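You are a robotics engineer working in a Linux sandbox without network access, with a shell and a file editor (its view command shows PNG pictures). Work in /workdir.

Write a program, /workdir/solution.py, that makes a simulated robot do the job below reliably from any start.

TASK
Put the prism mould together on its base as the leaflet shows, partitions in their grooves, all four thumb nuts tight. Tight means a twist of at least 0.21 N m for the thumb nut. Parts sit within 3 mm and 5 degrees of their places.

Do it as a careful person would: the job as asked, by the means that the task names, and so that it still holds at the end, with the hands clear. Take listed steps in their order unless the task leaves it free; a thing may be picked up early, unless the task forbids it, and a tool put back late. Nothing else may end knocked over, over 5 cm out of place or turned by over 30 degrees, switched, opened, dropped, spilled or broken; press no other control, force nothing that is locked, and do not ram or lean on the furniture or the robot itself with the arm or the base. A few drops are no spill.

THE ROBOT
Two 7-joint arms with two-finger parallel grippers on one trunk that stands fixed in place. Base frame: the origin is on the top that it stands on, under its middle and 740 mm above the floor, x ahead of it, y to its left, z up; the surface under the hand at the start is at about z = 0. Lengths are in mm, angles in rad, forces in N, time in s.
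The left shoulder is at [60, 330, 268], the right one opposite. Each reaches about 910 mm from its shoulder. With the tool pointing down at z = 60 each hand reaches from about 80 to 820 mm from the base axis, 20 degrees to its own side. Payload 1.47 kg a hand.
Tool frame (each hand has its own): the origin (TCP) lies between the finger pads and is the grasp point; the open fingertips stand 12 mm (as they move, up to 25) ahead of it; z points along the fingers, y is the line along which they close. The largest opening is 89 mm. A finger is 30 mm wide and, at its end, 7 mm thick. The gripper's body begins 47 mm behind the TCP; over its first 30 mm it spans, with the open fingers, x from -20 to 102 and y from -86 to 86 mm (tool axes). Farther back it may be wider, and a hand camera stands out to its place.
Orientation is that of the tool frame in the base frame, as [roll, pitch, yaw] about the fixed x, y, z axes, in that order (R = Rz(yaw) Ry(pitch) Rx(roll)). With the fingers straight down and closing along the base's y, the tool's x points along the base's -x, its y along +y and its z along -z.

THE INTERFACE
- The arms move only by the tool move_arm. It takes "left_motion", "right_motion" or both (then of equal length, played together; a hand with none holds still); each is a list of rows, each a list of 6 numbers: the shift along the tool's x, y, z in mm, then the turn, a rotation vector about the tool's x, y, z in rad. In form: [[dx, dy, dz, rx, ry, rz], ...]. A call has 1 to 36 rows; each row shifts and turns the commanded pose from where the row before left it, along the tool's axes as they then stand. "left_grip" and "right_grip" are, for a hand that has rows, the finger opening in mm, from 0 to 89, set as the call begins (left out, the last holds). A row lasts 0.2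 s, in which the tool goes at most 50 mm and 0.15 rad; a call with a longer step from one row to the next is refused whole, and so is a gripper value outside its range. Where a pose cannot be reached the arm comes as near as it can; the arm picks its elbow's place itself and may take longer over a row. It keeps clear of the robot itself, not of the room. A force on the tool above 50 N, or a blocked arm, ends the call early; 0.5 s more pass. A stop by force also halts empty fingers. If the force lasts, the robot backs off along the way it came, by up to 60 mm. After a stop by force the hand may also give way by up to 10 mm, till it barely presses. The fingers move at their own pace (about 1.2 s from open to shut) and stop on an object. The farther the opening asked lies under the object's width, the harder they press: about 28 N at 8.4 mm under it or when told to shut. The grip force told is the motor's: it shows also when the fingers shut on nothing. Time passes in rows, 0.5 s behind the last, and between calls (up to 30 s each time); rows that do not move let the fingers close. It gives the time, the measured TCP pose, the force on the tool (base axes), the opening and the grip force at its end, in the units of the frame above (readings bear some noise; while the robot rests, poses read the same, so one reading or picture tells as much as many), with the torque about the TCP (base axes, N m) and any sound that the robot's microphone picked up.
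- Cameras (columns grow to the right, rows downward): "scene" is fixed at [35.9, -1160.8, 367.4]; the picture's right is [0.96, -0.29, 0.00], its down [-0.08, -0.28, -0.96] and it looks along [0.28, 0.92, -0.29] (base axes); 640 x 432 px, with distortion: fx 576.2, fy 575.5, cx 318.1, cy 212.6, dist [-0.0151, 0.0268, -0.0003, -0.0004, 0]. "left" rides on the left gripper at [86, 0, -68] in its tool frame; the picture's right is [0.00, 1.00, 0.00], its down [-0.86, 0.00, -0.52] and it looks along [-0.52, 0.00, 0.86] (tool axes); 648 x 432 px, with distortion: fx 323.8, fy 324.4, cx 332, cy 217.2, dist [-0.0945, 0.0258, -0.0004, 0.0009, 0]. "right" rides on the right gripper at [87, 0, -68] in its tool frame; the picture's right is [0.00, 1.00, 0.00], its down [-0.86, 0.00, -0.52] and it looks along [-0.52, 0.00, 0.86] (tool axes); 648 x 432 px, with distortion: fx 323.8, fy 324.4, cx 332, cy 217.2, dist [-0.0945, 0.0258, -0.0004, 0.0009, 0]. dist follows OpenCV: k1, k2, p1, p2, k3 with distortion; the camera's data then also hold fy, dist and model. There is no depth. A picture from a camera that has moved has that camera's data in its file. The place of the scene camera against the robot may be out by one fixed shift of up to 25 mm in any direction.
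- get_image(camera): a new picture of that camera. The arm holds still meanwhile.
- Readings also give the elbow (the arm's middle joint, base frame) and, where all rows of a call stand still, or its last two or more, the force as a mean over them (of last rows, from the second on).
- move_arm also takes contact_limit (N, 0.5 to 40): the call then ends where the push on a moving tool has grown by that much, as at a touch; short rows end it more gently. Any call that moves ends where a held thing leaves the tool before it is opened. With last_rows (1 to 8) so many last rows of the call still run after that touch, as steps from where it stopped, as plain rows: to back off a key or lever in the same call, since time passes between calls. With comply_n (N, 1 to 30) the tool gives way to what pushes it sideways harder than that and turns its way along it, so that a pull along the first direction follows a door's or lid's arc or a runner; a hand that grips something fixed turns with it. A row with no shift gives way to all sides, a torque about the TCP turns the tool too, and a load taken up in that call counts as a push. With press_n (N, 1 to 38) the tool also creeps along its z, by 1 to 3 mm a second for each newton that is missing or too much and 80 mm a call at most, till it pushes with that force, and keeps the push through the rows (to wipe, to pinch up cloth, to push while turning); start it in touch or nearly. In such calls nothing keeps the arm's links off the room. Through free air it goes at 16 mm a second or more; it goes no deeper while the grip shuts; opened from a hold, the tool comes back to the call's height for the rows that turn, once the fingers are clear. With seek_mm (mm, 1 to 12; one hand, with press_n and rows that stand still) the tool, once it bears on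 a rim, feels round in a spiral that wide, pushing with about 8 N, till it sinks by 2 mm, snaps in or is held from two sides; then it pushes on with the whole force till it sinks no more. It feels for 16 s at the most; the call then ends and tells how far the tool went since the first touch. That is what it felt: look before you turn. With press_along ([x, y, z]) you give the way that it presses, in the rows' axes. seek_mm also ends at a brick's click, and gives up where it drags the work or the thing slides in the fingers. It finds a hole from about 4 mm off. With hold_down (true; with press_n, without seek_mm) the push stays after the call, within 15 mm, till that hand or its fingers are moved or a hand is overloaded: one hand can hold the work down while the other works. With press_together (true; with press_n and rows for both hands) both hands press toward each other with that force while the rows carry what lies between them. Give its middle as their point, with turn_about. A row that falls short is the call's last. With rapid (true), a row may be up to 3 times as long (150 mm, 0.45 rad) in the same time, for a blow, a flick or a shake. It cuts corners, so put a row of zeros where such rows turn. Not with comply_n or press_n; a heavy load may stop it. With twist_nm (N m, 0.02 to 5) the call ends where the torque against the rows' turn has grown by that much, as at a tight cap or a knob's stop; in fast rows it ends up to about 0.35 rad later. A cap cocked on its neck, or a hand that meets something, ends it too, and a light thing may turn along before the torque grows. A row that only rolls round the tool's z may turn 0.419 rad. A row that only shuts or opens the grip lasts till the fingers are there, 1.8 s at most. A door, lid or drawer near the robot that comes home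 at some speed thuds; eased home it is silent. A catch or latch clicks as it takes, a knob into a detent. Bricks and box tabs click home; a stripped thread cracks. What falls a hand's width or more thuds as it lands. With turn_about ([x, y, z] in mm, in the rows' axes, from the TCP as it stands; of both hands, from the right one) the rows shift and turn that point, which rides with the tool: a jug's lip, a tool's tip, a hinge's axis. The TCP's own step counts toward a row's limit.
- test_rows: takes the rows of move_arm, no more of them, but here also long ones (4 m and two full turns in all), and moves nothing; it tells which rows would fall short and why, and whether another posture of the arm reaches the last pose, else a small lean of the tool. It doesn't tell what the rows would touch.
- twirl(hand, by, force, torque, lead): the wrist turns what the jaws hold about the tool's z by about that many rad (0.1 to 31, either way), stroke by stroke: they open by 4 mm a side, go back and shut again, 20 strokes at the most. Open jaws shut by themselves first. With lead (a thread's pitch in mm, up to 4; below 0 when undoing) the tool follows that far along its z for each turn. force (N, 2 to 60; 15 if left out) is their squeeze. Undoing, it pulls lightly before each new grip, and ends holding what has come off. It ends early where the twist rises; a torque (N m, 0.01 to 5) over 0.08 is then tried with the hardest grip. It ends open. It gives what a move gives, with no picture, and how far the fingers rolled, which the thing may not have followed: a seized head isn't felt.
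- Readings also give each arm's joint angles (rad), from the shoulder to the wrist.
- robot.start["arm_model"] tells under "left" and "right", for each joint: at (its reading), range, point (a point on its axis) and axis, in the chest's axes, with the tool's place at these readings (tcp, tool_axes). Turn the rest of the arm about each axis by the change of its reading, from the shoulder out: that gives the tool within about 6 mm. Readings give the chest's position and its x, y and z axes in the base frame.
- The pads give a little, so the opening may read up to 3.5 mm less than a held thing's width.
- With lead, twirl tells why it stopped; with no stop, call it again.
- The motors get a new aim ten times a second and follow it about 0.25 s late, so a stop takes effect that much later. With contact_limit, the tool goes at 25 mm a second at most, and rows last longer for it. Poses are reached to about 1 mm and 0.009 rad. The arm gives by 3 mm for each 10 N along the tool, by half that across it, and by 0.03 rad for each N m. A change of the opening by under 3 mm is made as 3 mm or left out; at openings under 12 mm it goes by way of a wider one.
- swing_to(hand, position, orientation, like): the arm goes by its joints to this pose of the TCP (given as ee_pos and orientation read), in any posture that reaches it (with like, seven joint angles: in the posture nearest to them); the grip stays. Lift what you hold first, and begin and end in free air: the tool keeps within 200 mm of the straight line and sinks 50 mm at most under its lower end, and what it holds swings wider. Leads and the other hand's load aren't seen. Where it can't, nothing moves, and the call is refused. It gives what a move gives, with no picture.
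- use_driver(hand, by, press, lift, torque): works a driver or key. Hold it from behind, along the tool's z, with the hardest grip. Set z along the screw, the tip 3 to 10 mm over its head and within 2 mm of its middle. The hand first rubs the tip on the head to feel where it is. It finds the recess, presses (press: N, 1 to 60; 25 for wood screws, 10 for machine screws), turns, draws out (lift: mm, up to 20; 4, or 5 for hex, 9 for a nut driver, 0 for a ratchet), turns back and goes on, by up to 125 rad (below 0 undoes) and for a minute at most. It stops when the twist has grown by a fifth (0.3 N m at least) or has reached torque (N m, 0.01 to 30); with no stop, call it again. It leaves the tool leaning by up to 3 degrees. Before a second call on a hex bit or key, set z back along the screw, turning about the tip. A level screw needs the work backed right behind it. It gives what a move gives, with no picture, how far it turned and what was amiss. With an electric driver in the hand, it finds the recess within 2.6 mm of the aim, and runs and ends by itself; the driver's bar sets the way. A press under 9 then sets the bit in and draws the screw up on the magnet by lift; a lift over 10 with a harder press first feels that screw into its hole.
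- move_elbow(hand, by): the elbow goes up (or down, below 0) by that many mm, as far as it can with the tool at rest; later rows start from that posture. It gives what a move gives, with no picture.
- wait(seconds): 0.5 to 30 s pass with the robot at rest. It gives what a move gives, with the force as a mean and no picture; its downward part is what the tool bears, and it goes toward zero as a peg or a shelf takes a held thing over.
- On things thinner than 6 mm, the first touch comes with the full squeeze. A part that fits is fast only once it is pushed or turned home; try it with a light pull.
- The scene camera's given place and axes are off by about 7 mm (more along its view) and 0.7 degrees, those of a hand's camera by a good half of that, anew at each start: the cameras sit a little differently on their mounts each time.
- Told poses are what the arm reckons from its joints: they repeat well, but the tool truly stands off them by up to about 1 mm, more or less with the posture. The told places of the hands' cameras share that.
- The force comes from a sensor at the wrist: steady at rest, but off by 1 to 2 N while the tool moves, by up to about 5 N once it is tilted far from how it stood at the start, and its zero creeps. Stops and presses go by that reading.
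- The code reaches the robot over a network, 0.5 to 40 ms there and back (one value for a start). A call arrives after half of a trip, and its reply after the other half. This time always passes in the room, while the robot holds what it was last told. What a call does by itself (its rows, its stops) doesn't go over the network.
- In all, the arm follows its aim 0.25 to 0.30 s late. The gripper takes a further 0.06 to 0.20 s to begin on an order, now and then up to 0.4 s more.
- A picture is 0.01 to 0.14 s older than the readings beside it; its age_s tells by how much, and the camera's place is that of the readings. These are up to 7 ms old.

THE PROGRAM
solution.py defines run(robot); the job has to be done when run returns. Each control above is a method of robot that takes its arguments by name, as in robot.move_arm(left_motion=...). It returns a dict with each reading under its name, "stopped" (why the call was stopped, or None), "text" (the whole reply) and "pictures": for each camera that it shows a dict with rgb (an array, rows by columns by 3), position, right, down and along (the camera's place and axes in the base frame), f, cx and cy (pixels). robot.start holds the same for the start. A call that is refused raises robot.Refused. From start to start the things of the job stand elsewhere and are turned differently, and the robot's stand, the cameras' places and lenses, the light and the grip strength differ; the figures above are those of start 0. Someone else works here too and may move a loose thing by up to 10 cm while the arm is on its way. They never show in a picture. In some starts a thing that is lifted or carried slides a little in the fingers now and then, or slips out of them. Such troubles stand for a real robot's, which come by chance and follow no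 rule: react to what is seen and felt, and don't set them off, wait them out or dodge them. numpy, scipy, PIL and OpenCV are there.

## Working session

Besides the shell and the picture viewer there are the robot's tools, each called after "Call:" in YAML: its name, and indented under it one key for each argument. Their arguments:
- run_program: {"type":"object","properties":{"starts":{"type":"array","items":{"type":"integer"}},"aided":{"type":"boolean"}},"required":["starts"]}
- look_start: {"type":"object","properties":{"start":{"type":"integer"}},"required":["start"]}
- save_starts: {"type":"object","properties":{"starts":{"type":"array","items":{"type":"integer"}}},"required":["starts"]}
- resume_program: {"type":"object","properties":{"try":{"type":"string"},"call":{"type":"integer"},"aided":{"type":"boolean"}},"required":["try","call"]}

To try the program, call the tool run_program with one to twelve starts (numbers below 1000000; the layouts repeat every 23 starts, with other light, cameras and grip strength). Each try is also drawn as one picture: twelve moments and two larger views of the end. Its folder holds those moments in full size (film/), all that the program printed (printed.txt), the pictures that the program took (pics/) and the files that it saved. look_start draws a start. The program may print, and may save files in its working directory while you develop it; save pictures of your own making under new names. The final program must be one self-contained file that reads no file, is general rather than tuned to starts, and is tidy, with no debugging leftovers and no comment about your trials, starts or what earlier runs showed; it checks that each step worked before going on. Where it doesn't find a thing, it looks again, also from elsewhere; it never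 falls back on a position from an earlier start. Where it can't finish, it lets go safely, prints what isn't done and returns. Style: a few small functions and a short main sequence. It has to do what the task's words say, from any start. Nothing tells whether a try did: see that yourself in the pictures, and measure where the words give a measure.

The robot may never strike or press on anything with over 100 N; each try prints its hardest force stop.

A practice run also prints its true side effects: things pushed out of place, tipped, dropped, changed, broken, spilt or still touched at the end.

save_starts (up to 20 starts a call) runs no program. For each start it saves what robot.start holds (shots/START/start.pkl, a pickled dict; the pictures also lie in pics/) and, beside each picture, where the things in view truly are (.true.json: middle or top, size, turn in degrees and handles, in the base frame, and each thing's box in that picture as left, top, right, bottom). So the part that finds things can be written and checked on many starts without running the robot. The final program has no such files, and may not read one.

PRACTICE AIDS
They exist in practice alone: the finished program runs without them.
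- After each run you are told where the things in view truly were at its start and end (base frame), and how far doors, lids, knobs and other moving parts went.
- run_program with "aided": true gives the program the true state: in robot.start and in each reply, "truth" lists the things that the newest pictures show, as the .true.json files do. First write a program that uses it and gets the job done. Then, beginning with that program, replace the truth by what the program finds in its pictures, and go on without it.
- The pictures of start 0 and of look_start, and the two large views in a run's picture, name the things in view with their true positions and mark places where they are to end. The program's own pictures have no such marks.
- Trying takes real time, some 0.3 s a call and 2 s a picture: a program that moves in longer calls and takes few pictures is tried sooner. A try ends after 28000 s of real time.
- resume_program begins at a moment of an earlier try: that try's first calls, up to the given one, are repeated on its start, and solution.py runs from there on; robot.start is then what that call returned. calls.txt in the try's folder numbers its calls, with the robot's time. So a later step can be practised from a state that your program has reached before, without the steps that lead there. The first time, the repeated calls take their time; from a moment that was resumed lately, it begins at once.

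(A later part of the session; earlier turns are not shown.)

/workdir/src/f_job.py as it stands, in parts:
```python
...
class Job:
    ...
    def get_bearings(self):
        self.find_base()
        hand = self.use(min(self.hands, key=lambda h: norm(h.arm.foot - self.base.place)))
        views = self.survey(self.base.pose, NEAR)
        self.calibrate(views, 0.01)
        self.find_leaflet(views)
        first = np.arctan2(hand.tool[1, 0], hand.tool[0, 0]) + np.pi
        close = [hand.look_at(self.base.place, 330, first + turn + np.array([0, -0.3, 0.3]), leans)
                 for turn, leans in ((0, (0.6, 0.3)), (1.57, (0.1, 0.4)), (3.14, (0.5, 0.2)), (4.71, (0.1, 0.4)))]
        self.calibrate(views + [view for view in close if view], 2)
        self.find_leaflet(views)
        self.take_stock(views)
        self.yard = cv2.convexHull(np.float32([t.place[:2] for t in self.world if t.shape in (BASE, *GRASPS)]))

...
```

Call:
run_program:
  starts: [222,223,224,225,226,227,228,229,230,231,232,289]

```text
start 222: the program ran to its end; ended at 1613 s after 1085 calls; force stops 0; side effects: none; picture: runs/039_start222/film.png
truly, at the start (base frame, mm): grooved end plate middle [158.0, -188.0, 20.0], turned -84.0 degrees; grooved end plate middle [228.0, -63.0, 20.0], turned 76.0 degrees; mould partition middle [412.0, -23.0, 20.0], turned -86.0 degrees; mould partition middle [408.0, -79.0, 20.0], turned -92.0 degrees; mould partition middle [384.0, -147.0, 20.0], turned -86.0 degrees; mould partition middle [310.0, -201.0, 20.0], turned -98.0 degrees; filling hopper middle [332.0, -626.0, 13.0], turned -94.0 degrees; spacer sleeve middle [472.0, -590.0, 13.0], turned -96.0 degrees; spacer sleeve middle [510.0, -659.0, 13.0], turned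 -80.0 degrees; spacer sleeve middle [561.0, -638.0, 13.0], turned -87.0 degrees; spacer sleeve middle [515.0, -597.0, 13.0], turned -62.0 degrees; thumb nut middle [168.0, -474.0, 8.0], turned -102.0 degrees; thumb nut middle [90.0, -545.0, 8.0], turned -74.0 degrees; thumb nut middle [159.0, -630.0, 8.0], turned -77.0 degrees; thumb nut middle [118.0, -715.0, 8.0], turned -99.0 degrees; leaflet middle [579.0, -350.0, 133.0], turned -90.0 degrees
truly, at the end (base frame, mm): grooved end plate middle [225.0, -372.0, 35.0], turned -89.0 degrees; grooved end plate middle [397.0, -369.0, 35.0], turned 91.0 degrees; mould partition middle [310.0, -296.0, 35.0], turned -89.0 degrees; mould partition middle [311.0, -346.0, 35.0], turned -89.0 degrees; mould partition middle [311.0, -395.0, 35.0], turned -89.0 degrees; mould partition middle [311.0, -446.0, 35.0], turned -89.0 degrees; filling hopper middle [310.0, -371.0, 68.0], turned -89.0 degrees; spacer sleeve middle [224.0, -276.0, 74.0], turned -5.0 degrees; spacer sleeve middle [226.0, -467.0, 74.0], turned -19.0 degrees; spacer sleeve middle [396.0, -275.0, 74.0], turned -117.0 degrees; spacer sleeve middle [398.0, -467.0, 74.0], turned -41.0 degrees; thumb nut middle [396.0, -274.0, 95.0], turned -48.0 degrees; thumb nut middle [224.0, -276.0, 95.0], turned 6.0 degrees; thumb nut middle [226.0, -468.0, 95.0], turned -52.0 degrees; thumb nut middle [398.0, -466.0, 95.0], turned -41.0 degrees; tie bolt middle [360.0, 293.0, 98.0], turned -90.0 degrees
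Setback: the partition slipped out of the fingers.
Setback: the partition slipped out of the fingers.
Setback: the partition slipped out of the fingers.
Setback: the fingers missed the thumb nut.
DONE
real 3586 s

start 223: the program ran to its end; ended at 1488 s after 994 calls; force stops 0; side effects: none; picture: runs/039_start223/film.png
truly, at the start (base frame, mm): grooved end plate middle [144.0, -153.0, 20.0], turned -86.0 degrees; grooved end plate middle [218.0, -87.0, 20.0], turned 108.0 degrees; mould partition middle [388.0, 4.0, 20.0], turned -84.0 degrees; mould partition middle [376.0, -79.0, 20.0], turned -102.0 degrees; mould partition middle [374.0, -143.0, 20.0], turned -88.0 degrees; mould partition middle [330.0, -218.0, 20.0], turned -93.0 degrees; filling hopper middle [332.0, -680.0, 13.0], turned -86.0 degrees; spacer sleeve middle [382.0, -540.0, 13.0], turned -102.0 degrees; spacer sleeve middle [507.0, -666.0, 13.0], turned -125.0 degrees; spacer sleeve middle [482.0, -738.0, 13.0], turned -77.0 degrees; spacer sleeve middle [468.0, -658.0, 13.0], turned -104.0 degrees; thumb nut middle [155.0, -452.0, 8.0], turned -118.0 degrees; thumb nut middle [84.0, -550.0, 8.0], turned -116.0 degrees; thumb nut middle [176.0, -595.0, 8.0], turned -102.0 degrees; thumb nut middle [71.0, -657.0, 8.0], turned -56.0 degrees; tie bolt middle [480.0, 293.0, 98.0], turned -90.0 degrees
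truly, at the end (base frame, mm): grooved end plate middle [395.0, -370.0, 35.0], turned 90.0 degrees; grooved end plate middle [223.0, -370.0, 35.0], turned -90.0 degrees; mould partition middle [309.0, -295.0, 35.0], turned -90.0 degrees; mould partition middle [309.0, -395.0, 35.0], turned -90.0 degrees; mould partition middle [310.0, -445.0, 35.0], turned -90.0 degrees; mould partition middle [310.0, -345.0, 35.0], turned -90.0 degrees; filling hopper middle [309.0, -370.0, 68.0], turned -90.0 degrees; spacer sleeve middle [224.0, -274.0, 74.0], turned -41.0 degrees; spacer sleeve middle [396.0, -467.0, 74.0], turned -125.0 degrees; spacer sleeve middle [396.0, -273.0, 74.0], turned -12.0 degrees; spacer sleeve middle [224.0, -466.0, 74.0], turned -52.0 degrees; thumb nut middle [396.0, -274.0, 95.0], turned -65.0 degrees; thumb nut middle [224.0, -466.0, 95.0], turned -92.0 degrees; thumb nut middle [224.0, -274.0, 95.0], turned -21.0 degrees; thumb nut middle [396.0, -466.0, 95.0], turned 2.0 degrees; tie bolt middle [360.0, 293.0, 98.0], turned -90.0 degrees
Setback: the right hand was stopped on its way (out of reach).
DONE
real 3434 s

start 224: the program ran to its end; ended at 1566 s after 1045 calls; force stops 0; side effects: none; picture: runs/039_start224/film.png
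truly, at the start (base frame, mm): grooved end plate middle [164.0, -134.0, 20.0], turned -86.0 degrees; grooved end plate middle [217.0, -107.0, 20.0], turned 92.0 degrees; mould partition middle [431.0, -6.0, 20.0], turned -113.0 degrees; mould partition middle [428.0, -85.0, 20.0], turned -80.0 degrees; mould partition middle [349.0, -139.0, 20.0], turned -90.0 degrees; mould partition middle [354.0, -202.0, 20.0], turned -88.0 degrees; filling hopper middle [325.0, -640.0, 13.0], turned -98.0 degrees; spacer sleeve middle [465.0, -621.0, 13.0], turned -85.0 degrees; spacer sleeve middle [565.0, -594.0, 13.0], turned -86.0 degrees; spacer sleeve middle [525.0, -702.0, 13.0], turned -82.0 degrees; spacer sleeve middle [521.0, -644.0, 13.0], turned -107.0 degrees; thumb nut middle [84.0, -419.0, 8.0], turned -113.0 degrees; thumb nut middle [178.0, -576.0, 8.0], turned -98.0 degrees; thumb nut middle [62.0, -628.0, 8.0], turned -102.0 degrees; thumb nut middle [178.0, -767.0, 8.0], turned -124.0 degrees; tie bolt middle [360.0, 293.0, 98.0], turned -90.0 degrees
truly, at the end (base frame, mm): grooved end plate middle [223.0, -370.0, 35.0], turned -90.0 degrees; grooved end plate middle [396.0, -370.0, 35.0], turned 90.0 degrees; mould partition middle [309.0, -295.0, 35.0], turned -90.0 degrees; mould partition middle [310.0, -395.0, 35.0], turned -90.0 degrees; mould partition middle [310.0, -445.0, 35.0], turned -90.0 degrees; mould partition middle [310.0, -344.0, 35.0], turned -90.0 degrees; filling hopper middle [311.0, -370.0, 68.0], turned -90.0 degrees; spacer sleeve middle [224.0, -273.0, 74.0], turned -54.0 degrees; spacer sleeve middle [396.0, -274.0, 74.0], turned 64.0 degrees; spacer sleeve middle [396.0, -466.0, 74.0], turned -51.0 degrees; spacer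 sleeve middle [224.0, -465.0, 74.0], turned -77.0 degrees; thumb nut middle [396.0, -274.0, 95.0], turned -51.0 degrees; thumb nut middle [224.0, -274.0, 95.0], turned -19.0 degrees; thumb nut middle [224.0, -466.0, 95.0], turned -47.0 degrees; thumb nut middle [396.0, -466.0, 95.0], turned -69.0 degrees; tie bolt middle [360.0, 293.0, 98.0], turned -90.0 degrees
Setback: the partition slipped out of the fingers.
Setback: the partition slipped out of the fingers.
Setback: the partition slipped out of the fingers.
DONE
real 3630 s

start 225: the program ran to its end; ended at 1407 s after 952 calls; force stops 0; side effects: none; picture: runs/039_start225/film.png
truly, at the start (base frame, mm): mould partition middle [327.0, 1.0, 20.0], turned -74.0 degrees; mould partition middle [375.0, -60.0, 20.0], turned -94.0 degrees; mould partition middle [367.0, -142.0, 20.0], turned -89.0 degrees; mould partition middle [272.0, -182.0, 20.0], turned -88.0 degrees; filling hopper middle [319.0, -633.0, 13.0], turned -92.0 degrees; spacer sleeve middle [445.0, -618.0, 13.0], turned -87.0 degrees; spacer sleeve middle [517.0, -649.0, 13.0], turned -75.0 degrees; spacer sleeve middle [491.0, -729.0, 13.0], turned -63.0 degrees; spacer sleeve middle [467.0, -685.0, 13.0], turned -93.0 degrees; thumb nut middle [116.0, -548.0, 8.0], turned -91.0 degrees; thumb nut middle [175.0, -568.0, 8.0], turned -85.0 degrees; thumb nut middle [106.0, -605.0, 8.0], turned -109.0 degrees; thumb nut middle [220.0, -776.0, 8.0], turned -86.0 degrees; tie bolt middle [360.0, 293.0, 98.0], turned -90.0 degrees; tie bolt middle [420.0, 293.0, 98.0], turned -90.0 degrees; tie bolt middle [480.0, 293.0, 98.0], turned -90.0 degrees
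truly, at the end (base frame, mm): grooved end plate middle [396.0, -371.0, 35.0], turned 90.0 degrees; grooved end plate middle [224.0, -370.0, 35.0], turned -90.0 degrees; mould partition middle [311.0, -296.0, 35.0], turned -90.0 degrees; mould partition middle [309.0, -345.0, 35.0], turned -90.0 degrees; mould partition middle [310.0, -395.0, 35.0], turned -90.0 degrees; mould partition middle [311.0, -446.0, 35.0], turned -90.0 degrees; filling hopper middle [310.0, -371.0, 68.0], turned -90.0 degrees; spacer sleeve middle [224.0, -274.0, 74.0], turned -23.0 degrees; spacer sleeve middle [395.0, -466.0, 74.0], turned -44.0 degrees; spacer sleeve middle [395.0, -274.0, 74.0], turned -10.0 degrees; spacer sleeve middle [224.0, -466.0, 74.0], turned -53.0 degrees; thumb nut middle [224.0, -466.0, 95.0], turned -81.0 degrees; thumb nut middle [224.0, -274.0, 95.0], turned -3.0 degrees; thumb nut middle [396.0, -466.0, 95.0], turned -52.0 degrees; thumb nut middle [396.0, -274.0, 95.0], turned -2.0 degrees; tie bolt middle [360.0, 293.0, 98.0], turned -90.0 degrees
DONE
real 3378 s

start 226: the program ran to its end; ended at 1594 s after 1051 calls; force stops 0; side effects: none; picture: runs/039_start226/film.png
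truly, at the start (base frame, mm): grooved end plate middle [97.0, -158.0, 20.0], turned -63.0 degrees; grooved end plate middle [191.0, -132.0, 20.0], turned 92.0 degrees; mould partition middle [343.0, -32.0, 20.0], turned -99.0 degrees; mould partition middle [429.0, -91.0, 20.0], turned -81.0 degrees; mould partition middle [365.0, -227.0, 20.0], turned -87.0 degrees; mould partition middle [305.0, -168.0, 20.0], turned -88.0 degrees; filling hopper middle [328.0, -645.0, 13.0], turned -86.0 degrees; spacer sleeve middle [460.0, -604.0, 13.0], turned -93.0 degrees; spacer sleeve middle [466.0, -651.0, 13.0], turned -95.0 degrees; spacer sleeve middle [547.0, -653.0, 13.0], turned -116.0 degrees; spacer sleeve middle [498.0, -611.0, 13.0], turned -93.0 degrees; thumb nut middle [147.0, -456.0, 8.0], turned -87.0 degrees; thumb nut middle [145.0, -563.0, 8.0], turned -82.0 degrees; thumb nut middle [76.0, -579.0, 8.0], turned -55.0 degrees; thumb nut middle [174.0, -693.0, 8.0], turned -113.0 degrees; tie bolt middle [480.0, 293.0, 98.0], turned -90.0 degrees
truly, at the end (base frame, mm): grooved end plate middle [396.0, -370.0, 35.0], turned 90.0 degrees; grooved end plate middle [223.0, -370.0, 35.0], turned -90.0 degrees; mould partition middle [309.0, -345.0, 35.0], turned -90.0 degrees; mould partition middle [309.0, -395.0, 35.0], turned -90.0 degrees; mould partition middle [310.0, -295.0, 35.0], turned -90.0 degrees; mould partition middle [309.0, -445.0, 35.0], turned -90.0 degrees; filling hopper middle [310.0, -370.0, 68.0], turned 90.0 degrees; spacer sleeve middle [224.0, -275.0, 74.0], turned 26.0 degrees; spacer sleeve middle [224.0, -467.0, 74.0], turned -96.0 degrees; spacer sleeve middle [397.0, -274.0, 74.0], turned -53.0 degrees; spacer sleeve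 middle [396.0, -466.0, 74.0], turned -36.0 degrees; thumb nut middle [396.0, -274.0, 95.0], turned -37.0 degrees; thumb nut middle [224.0, -274.0, 95.0], turned 7.0 degrees; thumb nut middle [224.0, -466.0, 95.0], turned -31.0 degrees; thumb nut middle [396.0, -466.0, 95.0], turned -53.0 degrees; tie bolt middle [360.0, 293.0, 98.0], turned -90.0 degrees
Setback: the end plate slipped out of the fingers.
DONE
real 3640 s

start 227: the program ran to its end; ended at 2487 s after 1324 calls; force stops 0; side effects: none; picture: runs/039_start227/film.png
truly, at the start (base frame, mm): grooved end plate middle [156.0, -107.0, 20.0], turned -79.0 degrees; grooved end plate middle [241.0, -88.0, 20.0], turned 96.0 degrees; mould partition middle [394.0, 11.0, 20.0], turned -128.0 degrees; mould partition middle [407.0, -82.0, 20.0], turned -100.0 degrees; mould partition middle [379.0, -219.0, 20.0], turned -90.0 degrees; mould partition middle [364.0, -159.0, 20.0], turned -73.0 degrees; filling hopper middle [321.0, -648.0, 13.0], turned -95.0 degrees; spacer sleeve middle [472.0, -614.0, 13.0], turned -80.0 degrees; spacer sleeve middle [530.0, -641.0, 13.0], turned -100.0 degrees; spacer sleeve middle [492.0, -721.0, 13.0], turned -65.0 degrees; spacer sleeve middle [476.0, -657.0, 13.0], turned -82.0 degrees; thumb nut middle [86.0, -451.0, 8.0], turned -84.0 degrees; thumb nut middle [138.0, -540.0, 8.0], turned -111.0 degrees; thumb nut middle [71.0, -636.0, 8.0], turned -56.0 degrees; thumb nut middle [177.0, -629.0, 8.0], turned -66.0 degrees; tie bolt middle [360.0, 293.0, 98.0], turned -90.0 degrees
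truly, at the end (base frame, mm): grooved end plate middle [317.0, -304.0, 35.0], turned 174.0 degrees; grooved end plate middle [295.0, -475.0, 115.0], turned -7.0 degrees; mould partition middle [394.0, 11.0, 20.0], turned -128.0 degrees; mould partition middle [407.0, -82.0, 20.0], turned -100.0 degrees; mould partition middle [379.0, -219.0, 20.0], turned -90.0 degrees; mould partition middle [364.0, -159.0, 20.0], turned -73.0 degrees; filling hopper middle [321.0, -648.0, 13.0], turned -95.0 degrees; spacer sleeve middle [472.0, -614.0, 13.0], turned -80.0 degrees; spacer sleeve middle [530.0, -641.0, 13.0], turned -100.0 degrees; spacer sleeve middle [492.0, -721.0, 13.0], turned -65.0 degrees; spacer sleeve middle [476.0, -657.0, 13.0], turned -82.0 degrees; thumb nut middle [86.0, -451.0, 8.0], turned -84.0 degrees; thumb nut middle [138.0, -540.0, 8.0], turned -111.0 degrees; thumb nut middle [71.0, -636.0, 8.0], turned -56.0 degrees; thumb nut middle [177.0, -629.0, 8.0], turned -66.0 degrees; leaflet middle [576.0, -366.0, 133.0], turned -90.0 degrees
Setback: the end plate slipped out of the fingers.
Setback: the end plate slipped out of the fingers.
Setback: the end plate slipped out of the fingers.
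Setback: the end plate slipped out of the fingers.
Setback: the end plate slipped out of the fingers.
Setback: the end plate doesn't go into its place.
Setback: the end plate slipped out of the fingers.
Setback: the end plate slipped out of the fingers.
Setback: the end plate slipped out of the fingers.
Setback: the end plate slipped out of the fingers.
Setback: the end plate slipped out of the fingers.
Setback: the end plate slipped out of the fingers.
Setback: the end plate slipped out of the fingers.
Setback: the end plate slipped out of the fingers.
Setback: the end plate doesn't go into its place.
Setback: the end plate slipped out of the fingers.
Setback: the end plate slipped out of the fingers.
Setback: the right hand didn't get there.
Setback: the end plate slipped out of the fingers.
Setback: no picture of the table can be taken.
GAVE UP could not put the end plate in its place
The hands could not be drawn back all the way.
real 4213 s

start 228: the program ran to its end; ended at 1533 s after 1059 calls; force stops 0; side effects: none; picture: runs/039_start228/film.png
truly, at the start (base frame, mm): mould partition middle [483.0, -27.0, 20.0], turned -97.0 degrees; mould partition middle [433.0, -99.0, 20.0], turned -89.0 degrees; mould partition middle [355.0, -144.0, 20.0], turned -87.0 degrees; mould partition middle [377.0, -202.0, 20.0], turned -78.0 degrees; filling hopper middle [323.0, -648.0, 13.0], turned -92.0 degrees; spacer sleeve middle [473.0, -612.0, 13.0], turned -85.0 degrees; spacer sleeve middle [463.0, -667.0, 13.0], turned -84.0 degrees; spacer sleeve middle [508.0, -731.0, 13.0], turned -77.0 degrees; spacer sleeve middle [523.0, -600.0, 13.0], turned -92.0 degrees; thumb nut middle [179.0, -554.0, 8.0], turned -95.0 degrees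; thumb nut middle [108.0, -567.0, 8.0], turned -88.0 degrees; thumb nut middle [105.0, -637.0, 8.0], turned -76.0 degrees; thumb nut middle [157.0, -714.0, 8.0], turned -70.0 degrees; tie bolt middle [480.0, 293.0, 98.0], turned -90.0 degrees; tie bolt middle [420.0, 293.0, 98.0], turned -90.0 degrees; tie bolt middle [360.0, 293.0, 98.0], turned -90.0 degrees
truly, at the end (base frame, mm): grooved end plate middle [395.0, -370.0, 35.0], turned 90.0 degrees; grooved end plate middle [223.0, -370.0, 35.0], turned -90.0 degrees; mould partition middle [309.0, -296.0, 35.0], turned -90.0 degrees; mould partition middle [309.0, -346.0, 35.0], turned -90.0 degrees; mould partition middle [309.0, -445.0, 35.0], turned -90.0 degrees; mould partition middle [309.0, -395.0, 35.0], turned -90.0 degrees; filling hopper middle [309.0, -371.0, 68.0], turned -90.0 degrees; spacer sleeve middle [223.0, -274.0, 74.0], turned -24.0 degrees; spacer sleeve middle [223.0, -466.0, 74.0], turned -88.0 degrees; spacer sleeve middle [395.0, -274.0, 74.0], turned -23.0 degrees; spacer sleeve middle [396.0, -467.0, 74.0], turned -63.0 degrees; thumb nut middle [224.0, -274.0, 95.0], turned -12.0 degrees; thumb nut middle [224.0, -466.0, 95.0], turned -75.0 degrees; thumb nut middle [396.0, -274.0, 95.0], turned 8.0 degrees; thumb nut middle [396.0, -466.0, 95.0], turned -15.0 degrees; tie bolt middle [360.0, 293.0, 98.0], turned -90.0 degrees
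Setback: the hopper is not where it was.
DONE
real 3579 s

start 229: the program ran to its end; ended at 1331 s after 915 calls; force stops 0; side effects: none; picture: runs/039_start229/film.png
truly, at the start (base frame, mm): grooved end plate middle [182.0, -69.0, 20.0], turned -104.0 degrees; grooved end plate middle [253.0, -84.0, 20.0], turned 90.0 degrees; mould partition middle [366.0, -35.0, 20.0], turned -84.0 degrees; mould partition middle [399.0, -88.0, 20.0], turned -93.0 degrees; mould partition middle [378.0, -136.0, 20.0], turned -86.0 degrees; mould partition middle [380.0, -193.0, 20.0], turned -88.0 degrees; filling hopper middle [340.0, -633.0, 13.0], turned -89.0 degrees; spacer sleeve middle [443.0, -494.0, 13.0], turned -94.0 degrees; spacer sleeve middle [473.0, -603.0, 13.0], turned -76.0 degrees; spacer sleeve middle [473.0, -727.0, 13.0], turned -55.0 degrees; spacer sleeve middle [535.0, -626.0, 13.0], turned -84.0 degrees; thumb nut middle [153.0, -524.0, 8.0], turned -85.0 degrees; thumb nut middle [87.0, -531.0, 8.0], turned -92.0 degrees; thumb nut middle [188.0, -647.0, 8.0], turned -78.0 degrees; thumb nut middle [88.0, -628.0, 8.0], turned -124.0 degrees; tie bolt middle [480.0, 293.0, 98.0], turned -90.0 degrees
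truly, at the end (base frame, mm): grooved end plate middle [224.0, -370.0, 35.0], turned -90.0 degrees; grooved end plate middle [396.0, -369.0, 35.0], turned 90.0 degrees; mould partition middle [309.0, -295.0, 35.0], turned -90.0 degrees; mould partition middle [310.0, -344.0, 35.0], turned -90.0 degrees; mould partition middle [309.0, -394.0, 35.0], turned -90.0 degrees; mould partition middle [310.0, -445.0, 35.0], turned -90.0 degrees; filling hopper middle [309.0, -370.0, 68.0], turned -90.0 degrees; spacer sleeve middle [223.0, -275.0, 74.0], turned -32.0 degrees; spacer sleeve middle [224.0, -467.0, 74.0], turned -76.0 degrees; spacer sleeve middle [395.0, -275.0, 74.0], turned 2.0 degrees; spacer sleeve middle [397.0, -466.0, 74.0], turned -53.0 degrees; thumb nut middle [224.0, -274.0, 95.0], turned 21.0 degrees; thumb nut middle [396.0, -466.0, 95.0], turned -34.0 degrees; thumb nut middle [224.0, -466.0, 95.0], turned -53.0 degrees; thumb nut middle [396.0, -274.0, 95.0], turned -41.0 degrees; tie bolt middle [360.0, 293.0, 98.0], turned -90.0 degrees
DONE
real 3326 s

start 230: the program ran to its end; ended at 1450 s after 995 calls; force stops 0; side effects: none; picture: runs/039_start230/film.png
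truly, at the start (base frame, mm): grooved end plate middle [244.0, -36.0, 20.0], turned 82.0 degrees; mould partition middle [380.0, 30.0, 20.0], turned -94.0 degrees; mould partition middle [425.0, -41.0, 20.0], turned -85.0 degrees; mould partition middle [373.0, -86.0, 20.0], turned -96.0 degrees; mould partition middle [383.0, -137.0, 20.0], turned -95.0 degrees; filling hopper middle [338.0, -582.0, 13.0], turned -88.0 degrees; spacer sleeve middle [469.0, -567.0, 13.0], turned -101.0 degrees; spacer sleeve middle [550.0, -549.0, 13.0], turned -77.0 degrees; spacer sleeve middle [499.0, -618.0, 13.0], turned -89.0 degrees; spacer sleeve middle [511.0, -559.0, 13.0], turned -96.0 degrees; thumb nut middle [85.0, -440.0, 8.0], turned -81.0 degrees; thumb nut middle [178.0, -566.0, 8.0], turned -58.0 degrees; thumb nut middle [182.0, -489.0, 8.0], turned -69.0 degrees; thumb nut middle [85.0, -597.0, 8.0], turned -112.0 degrees; leaflet middle [579.0, -300.0, 133.0], turned -90.0 degrees; tie bolt middle [420.0, 343.0, 98.0], turned -90.0 degrees
truly, at the end (base frame, mm): grooved end plate middle [224.0, -320.0, 35.0], turned -90.0 degrees; grooved end plate middle [396.0, -321.0, 35.0], turned 90.0 degrees; mould partition middle [310.0, -246.0, 35.0], turned -90.0 degrees; mould partition middle [310.0, -295.0, 35.0], turned -90.0 degrees; mould partition middle [309.0, -345.0, 35.0], turned -90.0 degrees; mould partition middle [310.0, -396.0, 35.0], turned -90.0 degrees; filling hopper middle [310.0, -320.0, 68.0], turned -90.0 degrees; spacer sleeve middle [223.0, -224.0, 74.0], turned -40.0 degrees; spacer sleeve middle [396.0, -225.0, 74.0], turned 90.0 degrees; spacer sleeve middle [224.0, -416.0, 74.0], turned -81.0 degrees; spacer sleeve middle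 [395.0, -416.0, 74.0], turned -137.0 degrees; thumb nut middle [396.0, -224.0, 95.0], turned -24.0 degrees; thumb nut middle [224.0, -416.0, 95.0], turned 4.0 degrees; thumb nut middle [224.0, -224.0, 95.0], turned 9.0 degrees; thumb nut middle [396.0, -416.0, 95.0], turned -51.0 degrees; tie bolt middle [360.0, 343.0, 98.0], turned -90.0 degrees
Setback: the partition slipped out of the fingers.
Setback: the thumb nut slipped out of the fingers.
DONE
real 3501 s

start 231: the program ran to its end; ended at 184 s after 155 calls; force stops 0; side effects: none; picture: runs/039_start231/film.png
truly, at the start (base frame, mm): grooved end plate middle [117.0, -117.0, 20.0], turned -96.0 degrees; grooved end plate middle [206.0, -109.0, 20.0], turned 65.0 degrees; mould partition middle [360.0, -14.0, 20.0], turned -94.0 degrees; mould partition middle [372.0, -85.0, 20.0], turned -100.0 degrees; mould partition middle [381.0, -141.0, 20.0], turned -89.0 degrees; mould partition middle [376.0, -184.0, 20.0], turned -92.0 degrees; filling hopper middle [324.0, -665.0, 13.0], turned -95.0 degrees; spacer sleeve middle [481.0, -607.0, 13.0], turned -87.0 degrees; spacer sleeve middle [506.0, -682.0, 13.0], turned -95.0 degrees; spacer sleeve middle [481.0, -749.0, 13.0], turned -90.0 degrees; spacer sleeve middle [539.0, -596.0, 13.0], turned -65.0 degrees; thumb nut middle [137.0, -503.0, 8.0], turned -127.0 degrees; thumb nut middle [79.0, -515.0, 8.0], turned -121.0 degrees; thumb nut middle [175.0, -665.0, 8.0], turned -111.0 degrees; thumb nut middle [70.0, -625.0, 8.0], turned -118.0 degrees; tie bolt middle [480.0, 293.0, 98.0], turned -90.0 degrees
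truly, at the end (base frame, mm): grooved end plate middle [117.0, -117.0, 20.0], turned -96.0 degrees; grooved end plate middle [223.0, -370.0, 35.0], turned -90.0 degrees; mould partition middle [360.0, -14.0, 20.0], turned -94.0 degrees; mould partition middle [372.0, -85.0, 20.0], turned -100.0 degrees; mould partition middle [381.0, -141.0, 20.0], turned -89.0 degrees; mould partition middle [376.0, -184.0, 20.0], turned -92.0 degrees; filling hopper middle [324.0, -665.0, 13.0], turned -95.0 degrees; spacer sleeve middle [481.0, -607.0, 13.0], turned -87.0 degrees; spacer sleeve middle [506.0, -682.0, 13.0], turned -95.0 degrees; spacer sleeve middle [481.0, -749.0, 13.0], turned -90.0 degrees; spacer sleeve middle [539.0, -596.0, 13.0], turned -65.0 degrees; thumb nut middle [137.0, -503.0, 8.0], turned -127.0 degrees; mould base middle [310.0, -370.0, 51.0], turned -90.0 degrees; leaflet middle [579.0, -350.0, 133.0], turned -90.0 degrees; tie bolt middle [360.0, 293.0, 98.0], turned -90.0 degrees; tie bolt middle [420.0, 293.0, 98.0], turned -90.0 degrees
Setback: the right hand was stopped on its way (out of reach).
Setback: the right hand was stopped on its way (out of reach).
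Setback: the right hand was stopped on its way (out of reach).
Setback: the right hand was stopped on its way (out of reach).
Setback: the right hand was stopped on its way (out of reach).
Setback: the right hand was stopped on its way (out of reach).
Setback: the right hand was stopped on its way (out of reach).
Setback: the right hand was stopped on its way (out of reach).
Setback: the right hand was stopped on its way (out of reach).
Setback: the right hand was stopped on its way (out of reach).
Setback: the right hand was stopped on its way (out of reach).
Setback: the right hand was stopped on its way (out of reach).
Setback: the right hand was stopped on its way (out of reach).
Setback: the right hand was stopped on its way (out of reach).
Setback: the right hand was stopped on its way (out of reach).
Setback: the right hand was stopped on its way (out of reach).
Setback: the right hand was stopped on its way (out of reach).
Setback: the right hand was stopped on its way (out of reach).
Setback: the right hand was stopped on its way (out of reach).
Setback: the right hand was stopped on its way (out of reach).
GAVE UP could not put the end plate in its place
The hands could not be drawn back all the way.
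real 448 s

start 232: the program ran to its end; ended at 1457 s after 968 calls; force stops 0; side effects: none; picture: runs/039_start232/film.png
truly, at the start (base frame, mm): grooved end plate middle [175.0, -68.0, 20.0], turned -88.0 degrees; grooved end plate middle [226.0, -47.0, 20.0], turned 86.0 degrees; mould partition middle [399.0, 56.0, 20.0], turned -99.0 degrees; mould partition middle [392.0, -26.0, 20.0], turned -86.0 degrees; mould partition middle [349.0, -102.0, 20.0], turned -87.0 degrees; mould partition middle [369.0, -159.0, 20.0], turned -97.0 degrees; filling hopper middle [334.0, -591.0, 13.0], turned -85.0 degrees; spacer sleeve middle [483.0, -507.0, 13.0], turned -97.0 degrees; spacer sleeve middle [520.0, -519.0, 13.0], turned -96.0 degrees; spacer sleeve middle [504.0, -676.0, 13.0], turned -117.0 degrees; spacer sleeve middle [531.0, -588.0, 13.0], turned -71.0 degrees; thumb nut middle [165.0, -450.0, 8.0], turned -104.0 degrees; thumb nut middle [119.0, -548.0, 8.0], turned -107.0 degrees; thumb nut middle [184.0, -628.0, 8.0], turned -90.0 degrees; thumb nut middle [151.0, -709.0, 8.0], turned -95.0 degrees; leaflet middle [568.0, -267.0, 133.0], turned -91.0 degrees
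truly, at the end (base frame, mm): grooved end plate middle [223.0, -320.0, 35.0], turned -90.0 degrees; grooved end plate middle [396.0, -320.0, 35.0], turned 90.0 degrees; mould partition middle [309.0, -245.0, 35.0], turned -90.0 degrees; mould partition middle [309.0, -295.0, 35.0], turned -90.0 degrees; mould partition middle [310.0, -395.0, 35.0], turned -90.0 degrees; mould partition middle [310.0, -345.0, 35.0], turned -90.0 degrees; filling hopper middle [310.0, -320.0, 68.0], turned -90.0 degrees; spacer sleeve middle [224.0, -225.0, 74.0], turned -38.0 degrees; spacer sleeve middle [224.0, -417.0, 74.0], turned -97.0 degrees; spacer sleeve middle [396.0, -416.0, 74.0], turned -37.0 degrees; thumb nut middle [224.0, -224.0, 95.0], turned -22.0 degrees; thumb nut middle [224.0, -416.0, 95.0], turned -65.0 degrees; thumb nut middle [396.0, -416.0, 95.0], turned -39.0 degrees; tie bolt middle [360.0, 343.0, 98.0], turned -90.0 degrees; tie bolt middle [420.0, 343.0, 98.0], turned -90.0 degrees; tie bolt middle [480.0, 343.0, 98.0], turned -90.0 degrees
Setback: the fingers met something on the way to the sleeve.
DONE
real 3637 s

start 289: the program ran to its end; ended at 1532 s after 996 calls; force stops 0; side effects: none; picture: runs/039_start289/film.png
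truly, at the start (base frame, mm): grooved end plate middle [725.0, 323.0, 20.0], turned 160.0 degrees; grooved end plate middle [774.0, 214.0, 20.0], turned -17.0 degrees; mould partition middle [868.0, -5.0, 20.0], turned 162.0 degrees; mould partition middle [810.0, 49.0, 20.0], turned -178.0 degrees; mould partition middle [681.0, 49.0, 20.0], turned -179.0 degrees; mould partition middle [713.0, 19.0, 20.0], turned -178.0 degrees; filling hopper middle [255.0, 61.0, 13.0], turned 179.0 degrees; spacer sleeve middle [291.0, -69.0, 13.0], turned -178.0 degrees; spacer sleeve middle [254.0, -130.0, 13.0], turned 175.0 degrees; spacer sleeve middle [249.0, -172.0, 13.0], turned -149.0 degrees; spacer sleeve middle [248.0, -77.0, 13.0], turned 180.0 degrees; thumb nut middle [486.0, 242.0, 8.0], turned -174.0 degrees; thumb nut middle [400.0, 323.0, 8.0], turned 163.0 degrees; thumb nut middle [308.0, 196.0, 8.0], turned -154.0 degrees; thumb nut middle [188.0, 285.0, 8.0], turned 150.0 degrees; leaflet middle [553.0, -170.0, 133.0], turned -177.0 degrees
truly, at the end (base frame, mm): grooved end plate middle [530.0, 175.0, 35.0], turned -180.0 degrees; grooved end plate middle [530.0, 3.0, 35.0], turned 0.0 degrees; mould partition middle [455.0, 90.0, 35.0], turned 180.0 degrees; mould partition middle [505.0, 88.0, 35.0], turned 180.0 degrees; mould partition middle [556.0, 89.0, 35.0], turned 180.0 degrees; mould partition middle [605.0, 89.0, 35.0], turned 180.0 degrees; filling hopper middle [531.0, 90.0, 68.0], turned 180.0 degrees; spacer sleeve middle [435.0, 4.0, 74.0], turned -148.0 degrees; spacer sleeve middle [626.0, 176.0, 74.0], turned 144.0 degrees; spacer sleeve middle [433.0, 176.0, 74.0], turned -116.0 degrees; spacer sleeve middle [626.0, 3.0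, 74.0], turned -146.0 degrees; thumb nut middle [434.0, 4.0, 95.0], turned 150.0 degrees; thumb nut middle [626.0, 176.0, 95.0], turned 160.0 degrees; thumb nut middle [626.0, 4.0, 95.0], turned -157.0 degrees; thumb nut middle [434.0, 176.0, 95.0], turned 144.0 degrees; long basalt piece middle [244.0, -600.0, 26.0], turned 0.0 degrees
DONE
real 3639 s
```

```bash
cd /workdir; grep -vE "stock|swing|find mould" runs/039_start227/log.txt | sed 's/np.float32//g' | cut -c1-175 | head -120
```

```text
#### snapshot 0 call 73 clock 141.5
[v18 c78] trip end plate [ 157. -107.   -0.] [ 322. -296.   14.] lean -0.25 cost 19.26
[v19 c80] hover 0.93 D[0.09 0.08 0.44] r[ 0.   0.6 -0.9]
[v19 c83] gripped 12.00 27.7 [ 0.1 -0.3 -0.1] D[ 0.7  -0.55  0.04] r[-1.2 -1.7  2.6]
[v20 c85] held 0.96 D[-0.02 -0.51 -0.22] r[-1.2 -1.7  2.7] -0.47 12.00
[v21 c88] slide [(0.86), (0.85), (0.78), (0.79), (0.16)] D[0.1  0.02 1.07] r[ 0.  -0.   0.1]
[v21 c88] mould 0.55 D[-0.06  0.1   0.5 ] r[-0.  -0.   2.7]
[v21 c90] aimed D[0.42 0.01 0.22] r[ 6.1  1.7 -0.1] [ 0.1 -0.4 -7. ] [ 0.07 -0.04 -0.03]
[v21 c97] felt [0.06 0.89 1.91] [ 0.1 -0.3 -6.4] [ 0.07  0.   -0.04]
[v22 c101] mould 0.44 D[0.3  0.78 0.6 ] r[-0.  -0.  -0.2]
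[v22 c101] placed [0.94 0.76 0.69] D[ 0.47 -0.3   0.17] r[0.1 0.6 1.4]
#### snapshot 1 call 102 clock 191.4
[v22 c106] trip end plate [242. -87.  -1.] [ 322. -467.   15.] lean -0.25 cost 21.14
[v23 c108] hover 0.89 D[-0.17  0.04  0.6 ] r[ 0.  -0.9 -0.7]
[v23 c111] gripped 12.00 28.0 [-0.2 -0.6  0.1] D[-0.29 -0.16 -0.39] r[-1.5  0.3 -0.9]
[v24 c113] held 0.74 D[ 0.29 -0.47 -0.2 ] r[-1.5  0.4 -0.8] -0.41 12.00
[v25 c117] slide [(0.88), (0.87), (0.89), (0.87), (0.83)] D[-0.05  0.01  0.38] r[-0.   0.1  0.1]
[v25 c117] mould 0.78 D[ 0.26 -0.6   1.53] r[0.  0.  1.3]
[v25 c118] aimed D[ 0.32 -0.27 -0.63] r[-3.7 -5.6 -0.6] [ 0.  -0.6 -6.8] [ 0.11 -0.06 -0.03]
[v25 c121] level 2.50 False D[-0.02  0.04  1.87] r[-3.5 -1.6 -1.5] 4.20 [ 0.6  0.5 -2.6] [ 0.13 -0.3   0.03]
[v25 c123] level 2.50 False D[-0.48  0.03  1.23] r[ 2.  -5.6 -2.7] 11.20 [-4.6  1.7  4.4] [ 0.24  0.09 -0.17]
[v25 c125] level 2.50 False D[-0.33 -0.27  1.06] r[ 2.  -6.6 -2.7] 13.30 [-2.5  2.7  6.5] [ 0.2   0.17 -0.17]
[v25 c129] level 8.50 False D[-2.86 -0.66  1.64] r[ 3.5 -5.6 -4.6] 5.80 [-5.1  1.7 -1. ] [ 0.15  0.01 -0.15]
[v25 c131] level 8.50 False D[-2.74 -0.46  1.16] r[ 4.  -5.6 -6.6] 9.90 [-8.7  1.3  3.1] [ 0.18  0.05 -0.21]
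[v25 c133] level 8.50 False D[-2.34 -0.06  0.02] r[ 4.  -8.6 -6.6] 10.10 [-9.   1.1  3.3] [ 0.2   0.09 -0.21]
[v25 c136] level 11.50 True D[-2.85 -0.35  2.66] r[  2.4 -15.6  -8.5] 3.10 [-2.6  1.9 -3.7] [ 0.07 -0.02 -0.05]
[v25 c138] level 11.50 False D[-2.85 -0.35  2.67] r[  2.3 -13.6  -8.5] 12.80 [-8.   5.4  6. ] [ 0.11  0.3  -0.26]
[v25 c140] level 11.50 False D[-2.75 -0.25  2.69] r[  2.4 -15.6  -8.5] 20.60 [-11.6   6.8  13.8] [ 0.13  0.36 -0.27]
[v25 c142] felt [-0.85  0.67 76.51] [ 1.2  2.4 -8. ] [ 0.09 -0.03 -0.26]
[v25 c144] felt [-0.85  0.17 76.51] [-0.7  2.  -6.6] [ 0.12 -0.03 -0.21]
[v25 c146] felt [-0.95  0.37 76.61] [-3.7  2.5 -4.2] [ 0.07 -0.09 -0.31]
[v26 c148] slide [(0.59), (0.53), (0.51), (0.45), (0.34)] D[ 0.01 -0.07 -1.98] r[-0.  -0.1  0.1]
[v27 c151] slide [(0.11), (0.1), (0.15), (0.19), (0.23)] D[  0.15  -0.07 -13.85] r[-0.  0. -0.]
[v27 c151] mould 0.77 D[-0.12 -0.45  0.14] r[-0.   0.  -1.1]
[v28 c153] TROUBLE the end plate slipped out of the fingers [ 335. -471.  177.] 289.40 
[v50 c228] trip end plate [ 320. -467.   95.] [ 322. -468.   17.] lean -0.25 cost 9.91
[v51 c230] hover 0.88 D[ 0.01 -0.64  0.36] r[-0.  -0.1 -0.8]
[v51 c233] gripped 12.00 28.4 [-0.4  0.2 -0.4] D[ 0.56 -0.6  -0.59] r[-9.9  0.2 -4.4]
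[v52 c235] held 0.88 D[-0.11 -0.43 -0.01] r[-9.9  0.5 -4.5] -0.02 12.00
[v53 c237] TROUBLE the end plate slipped out of the fingers [ 323. -470.  197.] 444.00 
[v63 c275] trip end plate [ 317. -466.   95.] [ 319. -469.   17.] lean -0.25 cost 16.50
[v64 c277] hover 0.70 D[-0.24  0.6   0.27] r[-0.  -0.  -1.8]
[v64 c280] gripped 12.00 27.6 [-0.4  2.5 -0.2] D[ 0.09 -0.48  0.33] r[-1.4 -0.8  2.3]
[v65 c282] held 0.60 D[ 0.33 -0.63 -0.11] r[-1.4 -0.6  2.1] -0.58 12.00
[v66 c284] TROUBLE the end plate slipped out of the fingers [ 320. -466.  196.] 525.40 
[v76 c322] trip end plate [ 316. -463.   95.] [ 318. -469.   17.] lean -0.25 cost 10.43
[v77 c324] hover 0.85 D[ 0.05 -0.5   0.34] r[-0.  -0.1 -2.8]
[v77 c327] gripped 12.40 28.1 [-0.5  3.2  0.6] D[0.81 0.24 0.17] r[-14.9  -2.3  -6. ]
[v78 c329] held 0.85 D[0.05 0.14 0.05] r[-14.8  -2.2  -6.7] 0.76 12.40
[v79 c331] TROUBLE the end plate slipped out of the fingers [ 319. -465.  193.] 602.90 
[v89 c369] trip end plate [ 312. -453.   15.] [ 316. -470.   17.] lean -0.25 cost 10.90
[v90 c371] hover 0.96 D[ 0.11 -0.41  0.35] r[-0.  -0.3 -0.3]
[v90 c374] gripped 12.00 27.9 [-0.6  1.3  0.3] D[0.68 0.19 0.62] r[ 1.2  1.4 -2.6]
[v91 c376] held 0.88 D[ 0.01 -0.07 -0.03] r[ 1.2  1.7 -2.7] -0.11 12.00
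[v92 c379] slide [(0.86), (0.75), (0.74), (0.72), (0.5)] D[ 0.07 -0.19 -0.18] r[-0.  -0.1  0.1]
[v92 c379] mould 0.78 D[-0.22 -0.49 -0.18] r[-0. -0.  1.]
[v92 c380] aimed D[-0.25 -0.29 -0.8 ] r[-4.   0.2  1.9] [-0.3 -0.4 -6.9] [ 0.08 -0.1  -0.01]
[v92 c383] level 2.50 False D[-0.81 -0.28  1.33] r[-4.  -8.8  1.9] 2.20 [-2.6  0.6 -4.7] [0.02 0.03 0.02]
[v92 c385] level 2.50 False D[-0.79 -0.19  1.33] r[-0.4 -1.8 -0. ] 6.40 [-2.1  3.1 -0.5] [ 0.17 -0.02 -0.11]
[v92 c387] level 2.50 False D[-1.51 -0.94 -1.23] r[ 1.6 -4.8 -0. ] 4.20 [-4.8  3.  -2.7] [ 0.17 -0.01 -0.11]
[v92 c390] level 5.50 False D[-2.38 -0.32  1.01] r[-0.8 -8.8 -2.9] 2.70 [-4.6  2.1 -4.2] [ 0.1   0.1  -0.19]
[v92 c392] level 5.50 False D[-2.25 -0.84  0.85] r[ 1.4 -4.8  0.9] 5.50 [-8.   4.  -1.4] [ 0.16  0.06 -0.13]
[v92 c394] level 5.50 False D[-2.25 -1.03  0.02] r[-1.5 -6.8 -0. ] 5.30 [-7.9  1.8 -1.6] [ 0.15  0.01 -0.11]
[v92 c397] level 8.50 False D[-2.91 -0.81  1.39] r[ 1.1 -8.8 -2. ] 5.00 [-6.8  2.2 -1.9] [ 0.12  0.13 -0.15]
[v92 c399] level 8.50 False D[-2.99 -0.6   0.97] r[ 0.4 -4.8 -2.9] 8.20 [-8.6  2.1  1.3] [ 0.11 -0.01 -0.17]
[v92 c401] level 8.50 False D[-2.69 -1.01  0.53] r[-3.3 -7.8 -1. ] 11.20 [-9.   2.2  4.3] [ 0.04  0.15 -0.13]
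[v92 c403] level 11.50 True D[-3.16 -0.9   3.39] r[ -4.8 -14.8  -2.9] 14.70 [-8.7  2.2  7.8] [ 0.    0.42 -0.17]
[v92 c404] level 11.50 True D[-3.13 -0.91  3.29] r[ -2.8 -13.8  -2.9] 14.70 [-8.6  2.2  7.8] [ 0.04  0.37 -0.18]
[v92 c405] level 11.50 True D[-3.12 -0.9   3.3 ] r[ -4.8 -11.8  -2.9] 14.70 [-8.6  1.5  7.8] [ 0.03  0.37 -0.19]
[v92 c407] felt [-1.13  1.1  78.99] [-1.2  1.7 -5.6] [ 0.05  0.15 -0.07]
[v92 c409] felt [-1.03  0.8  78.99] [-4.2 -0.6 -5.4] [ 0.06 -0.05 -0.07]
[v92 c411] felt [-1.03  1.   78.99] [-4.1 -0.1 -4.9] [ 0.03 -0.02 -0.05]
[v93 c413] slide [(0.6), (0.6), (0.57), (0.51), (0.3)] D[ 0.02  0.04 -2.43] r[ 0.  -0.  -0.1]
[v94 c416] TROUBLE the end plate slipped out of the fingers [ 324. -472.  173.] 771.60 
[v104 c454] trip end plate [ 314. -470.   96.] [ 316. -470.   16.] lean -0.25 cost 10.98
[v105 c456] hover 0.87 D[ 0.07 -0.66  0.45] r[-0.   0.  -1.7]
[v105 c459] gripped 12.00 27.7 [0.  1.9 0.4] D[ 0.69 -0.75  0.17] r[-0.9  3.   1.7]
[v106 c461] held 0.94 D[-0.19 -0.73 -0.04] r[-0.9  3.4  1.6] -0.70 12.00
[v107 c464] slide [(0.18), (0.42), (0.67), (0.69), (0.64)] D[  0.13   0.3  -10.1 ] r[ 0.  -0.  -0.2]
[v107 c464] mould 0.77 D[-0.93 -1.36 -0.1 ] r[-0.   0.  -7.3]
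[v107 c466] aimed D[ 0.36  0.25 -0.35] r[ 5.4  0.4 -3. ] [-0.3 -0.7 -6.7] [ 0.11 -0.1  -0.02]
[v107 c468] level -0.50 False D[0.38 0.34 0.38] r[ 5.4 -3.6 -3. ] 2.50 [ 0.8 -0.9 -4.2] [ 0.18  0.18 -0.04]
[v107 c470] level -0.50 False D[0.08 0.65 0.41] r[ 5.4  2.4 -3. ] 4.60 [ 0.2 -0.9 -2.1] [ 0.13  0.27 -0.04]
[v107 c472] level -0.50 False D[ 0.25 -0.16  0.44] r[ 7.4  2.4 -3. ] 3.60 [ 0.3  0.6 -3.1] [ 0.13 -0.07 -0.01]
[v107 c475] level 2.50 False D[-0.39 -0.18  3.38] r[ 7.4  0.4 -3. ] 14.60 [-3.8  1.6  7.9] [ 0.25  0.02 -0.03]
[v107 c476] level 2.50 True D[1.46 0.17 3.52] r[ 1.4  4.4 -3. ] 12.90 [-1.  -1.1  6.2] [ 0.15 -0.02 -0.02]
[v107 c478] level 2.50 False D[1.81 0.35 3.82] r[ 3.4  4.4 -3. ] 19.80 [-1.7  1.5 13.1] [ 0.25  0.03 -0.04]
[v107 c479] level 5.50 True D[2.43 0.62 5.92] r[2.4 5.4 0.9] 18.50 [ 1.4  1.4 11.8] [ 0.19  0.06 -0.06]
[v107 c480] level 5.50 True D[2.14 0.64 5.85] r[-0.3  5.4 -1.1] 17.50 [ 1.9 -0.6 10.8] [ 0.07  0.12 -0.02]
[v107 c481] level 5.50 True D[1.49 0.47 5.49] r[-0.3  3.4 -1.1] 16.00 [ 0.4 -2.2  9.3] [ 0.13  0.09 -0.02]
[v107 c482] level 8.50 True D[ 2.04 -0.39  7.78] r[ 2.7  5.4 -0.1] 15.90 [2.  1.5 9.2] [ 0.19  0.   -0.05]
[v107 c483] level 8.50 True D[1.29 0.24 7.6 ] r[ 2.7  5.4 -0.1] 16.70 [-0.2  0.9 10. ] [ 0.18  0.03 -0.02]
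[v107 c484] level 8.50 True D[1.25 0.64 7.29] r[ 2.9  2.4 -1.1] 14.00 [1.6 0.  7.3] [ 0.16  0.13 -0.04]
[v107 c485] level 11.50 True D[ 1.25 -0.42  9.75] r[6.4 5.4 0.9] 13.60 [2.6 1.9 6.9] [ 0.33  0.01 -0.07]
[v107 c486] level 11.50 True D[-0.17  0.67  9.31] r[ 2.7  3.4 -0.1] 15.10 [-1.3 -0.2  8.4] [0.15 0.   0.02]
[v107 c487] level 11.50 True D[ 0.27 -0.05  9.1 ] r[ 2.9  3.4 -1.1] 13.90 [ 1.2 -0.2  7.2] [ 0.21  0.03 -0.08]
[v107 c490] felt [ 0.75 -0.16 83.97] [-0.6 -1.1 -5.3] [ 0.19 -0.15 -0.03]
[v107 c492] felt [ 0.75 -0.06 83.97] [-0.4 -0.9 -5.8] [ 0.17 -0.12 -0.03]
[v107 c494] felt [ 0.35 -0.06 83.97] [-0.5 -1.3 -5.5] [ 0.13 -0.15 -0.06]
[v108 c496] slide [(0.8), (0.78), (0.51), (0.48), (0.28)] D[0.01 0.02 3.17] r[0. 0. 0.]
[v109 c498] slide [(0.8), (0.79), (0.47), (0.46), (0.38)] D[ 0.01 -0.13  0.48] r[-0.   0.   0.3]
[v109 c498] mould 0.78 D[ 0.06 -0.06  0.19] r[-0.  -0.   0.3]
[v109 c501] aimed D[-0.15  0.41 -1.04] r[-0.  -2.6  1.8] [-0.1 -1.4 -7. ] [ 0.21 -0.06 -0.05]
[v109 c504] level 2.50 False D[-0.77  0.4   2.62] r[ 0.2 -1.6  1.8] 6.70 [-1.5 -0.6 -0.3] [ 0.12 -0.15 -0.02]
[v109 c506] level 2.50 False D[ 0.21 -0.04  2.77] r[ 2.2 -2.6  1.8] 14.60 [-0.1  1.   7.6] [ 0.24 -0.03 -0.07]
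[v109 c507] level 2.50 True D[0.66 0.46 2.68] r[-1.  -4.6  1.8] 13.70 [ 0.8 -2.2  6.7] [ 0.22  0.08 -0.06]
[v109 c508] level 5.50 True D[ 0.57 -1.18  5.23] r[ 3.7 -3.6  3.8] 14.10 [1.9 3.1 7.1] [ 0.3  -0.03 -0.07]
[v109 c509] level 5.50 True D[-0.35  0.37  5.  ] r[-0.5 -4.6  3.8] 14.50 [0.  0.5 7.5] [ 0.23  0.01 -0.03]
[v109 c510] level 5.50 True D[-0.18 -0.56  5.04] r[ 4.2 -3.6  1.8] 15.20 [-0.7  2.4  8.2] [ 0.31 -0.06 -0.11]
[v109 c513] level 8.50 True D[-2.29 -0.19  7.29] r[-0.  -2.6  1.8] 1.70 [-1.1 -1.1 -5.3] [ 0.14 -0.19 -0.05]
[v109 c515] level 8.50 True D[-1.83  0.3   7.2 ] r[-0.  -2.6  1.8] 0.90 [-0.6 -1.6 -6.1] [ 0.23 -0.12 -0.06]
[v109 c517] level 8.50 True D[-1.74  0.1   7.22] r[-0.  -2.6  1.8] 1.50 [-0.4 -1.2 -5.5] [ 0.19 -0.11 -0.04]
[v109 c520] level 11.50 True D[-2.75  0.11  9.96] r[-0.  -2.6  1.8] 1.00 [-0.9 -1.  -6. ] [ 0.18 -0.19 -0.03]
[v109 c522] level 11.50 True D[-2.2  -0.21 10.2 ] r[-0.5 -2.6  3.8] 1.40 [-0.8 -0.7 -5.6] [ 0.14 -0.16 -0.02]
[v109 c524] level 11.50 True D[-2.12 -0.01 10.32] r[-0.  -2.6  1.8] 1.50 [-0.9 -0.9 -5.5] [ 0.17 -0.04 -0.04]
[v109 c527] felt [-0.31  0.1  85.93] [-1.  -1.2 -5.5] [ 0.14 -0.22 -0.05]
[v109 c529] felt [ 0.09 -0.2  85.83] [-0.7 -1.3 -5.7] [ 0.22 -0.07 -0.04]
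[v109 c531] felt [ 0.09  0.2  85.83] [-0.6 -0.8 -5.8] [ 0.15 -0.14 -0.02]
[v110 c533] slide [(0.84), (0.83), (0.8), (0.72), (0.39)] D[ 0.03 -0.03  1.09] r[-0.  -0.   0.2]
[v111 c534] TROUBLE the end plate doesn't go into its place [ 320. -471.  148.] 1028.90 
```

```bash
cd /workdir && grep -n "snapshot 1" runs/039_start231/log.txt; sed -n '/snapshot 1 /,$p' runs/039_start231/log.txt | cut -c1-520 | head -14; grep -B6 -A4 "TROUBLE" runs/039_start223/log.txt | cut -c1-520
```

```text
   swing right ok [-1.    0.92  2.24  2.59  2.13 -1.38 -1.31] [ 303. -218.  210.] dev 0.02 dq 0.51 t 1.4
[v36 c212] trip partition [ 329. -219.   -1.] [ 310. -345.   13.] lean -0.30 cost 18.57
[v37 c214] hover 0.94 D[ 0.46 -0.29 -0.09] r[0. 0. 2.]
[v37 c217] gripped 10.00 27.8 [-0.8 -0.2 -0.3] D[ 0.48 -0.16  0.36] r[-3.8  0.1  0.7]
[v38 c219] held 0.55 D[-0.37 -0.01  0.01] r[-3.8 -0.1  0.4] 0.14 10.00
  c221 10 rows None | right hand out of reach, approached as far as the arm can: row 5 (row 5: joint 3, 5 at its end (1 is at the shoulder); short by 1.0 mm and 0.052 rad) [ 319.4 -334.4  162.7] [-2.98 -0.15  3.05  2.16  3.06 -1.12 -0.2 ]
[v39 c222] TROUBLE the right hand was stopped on its way (out of reach) [ 319. -334.  163.] 345.40 
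   swing right ok [-0.13 -0.37  0.81  2.18  2.68 -1.22 -2.09] [ 327. -258.  329.] dev 0.04 dq 1.69 t 2.9
   swing right ok [ 0.37 -0.83  0.06  2.39  2.86 -1.45 -1.92] [ 194. -344.  344.] dev 0.01 dq 0.76 t 1.6
   swing right ok [ 0.85 -0.52 -0.61  2.06  2.73 -1.19 -2.8 ] [ 364. -370.  343.] dev 0.02 dq 0.87 t 1.8
   swing right ok [ 1.32 -0.48 -1.53  1.6   2.46 -1.28 -2.53] [ 393. -625.  344.] dev 0.07 dq 0.90 t 2.0
```

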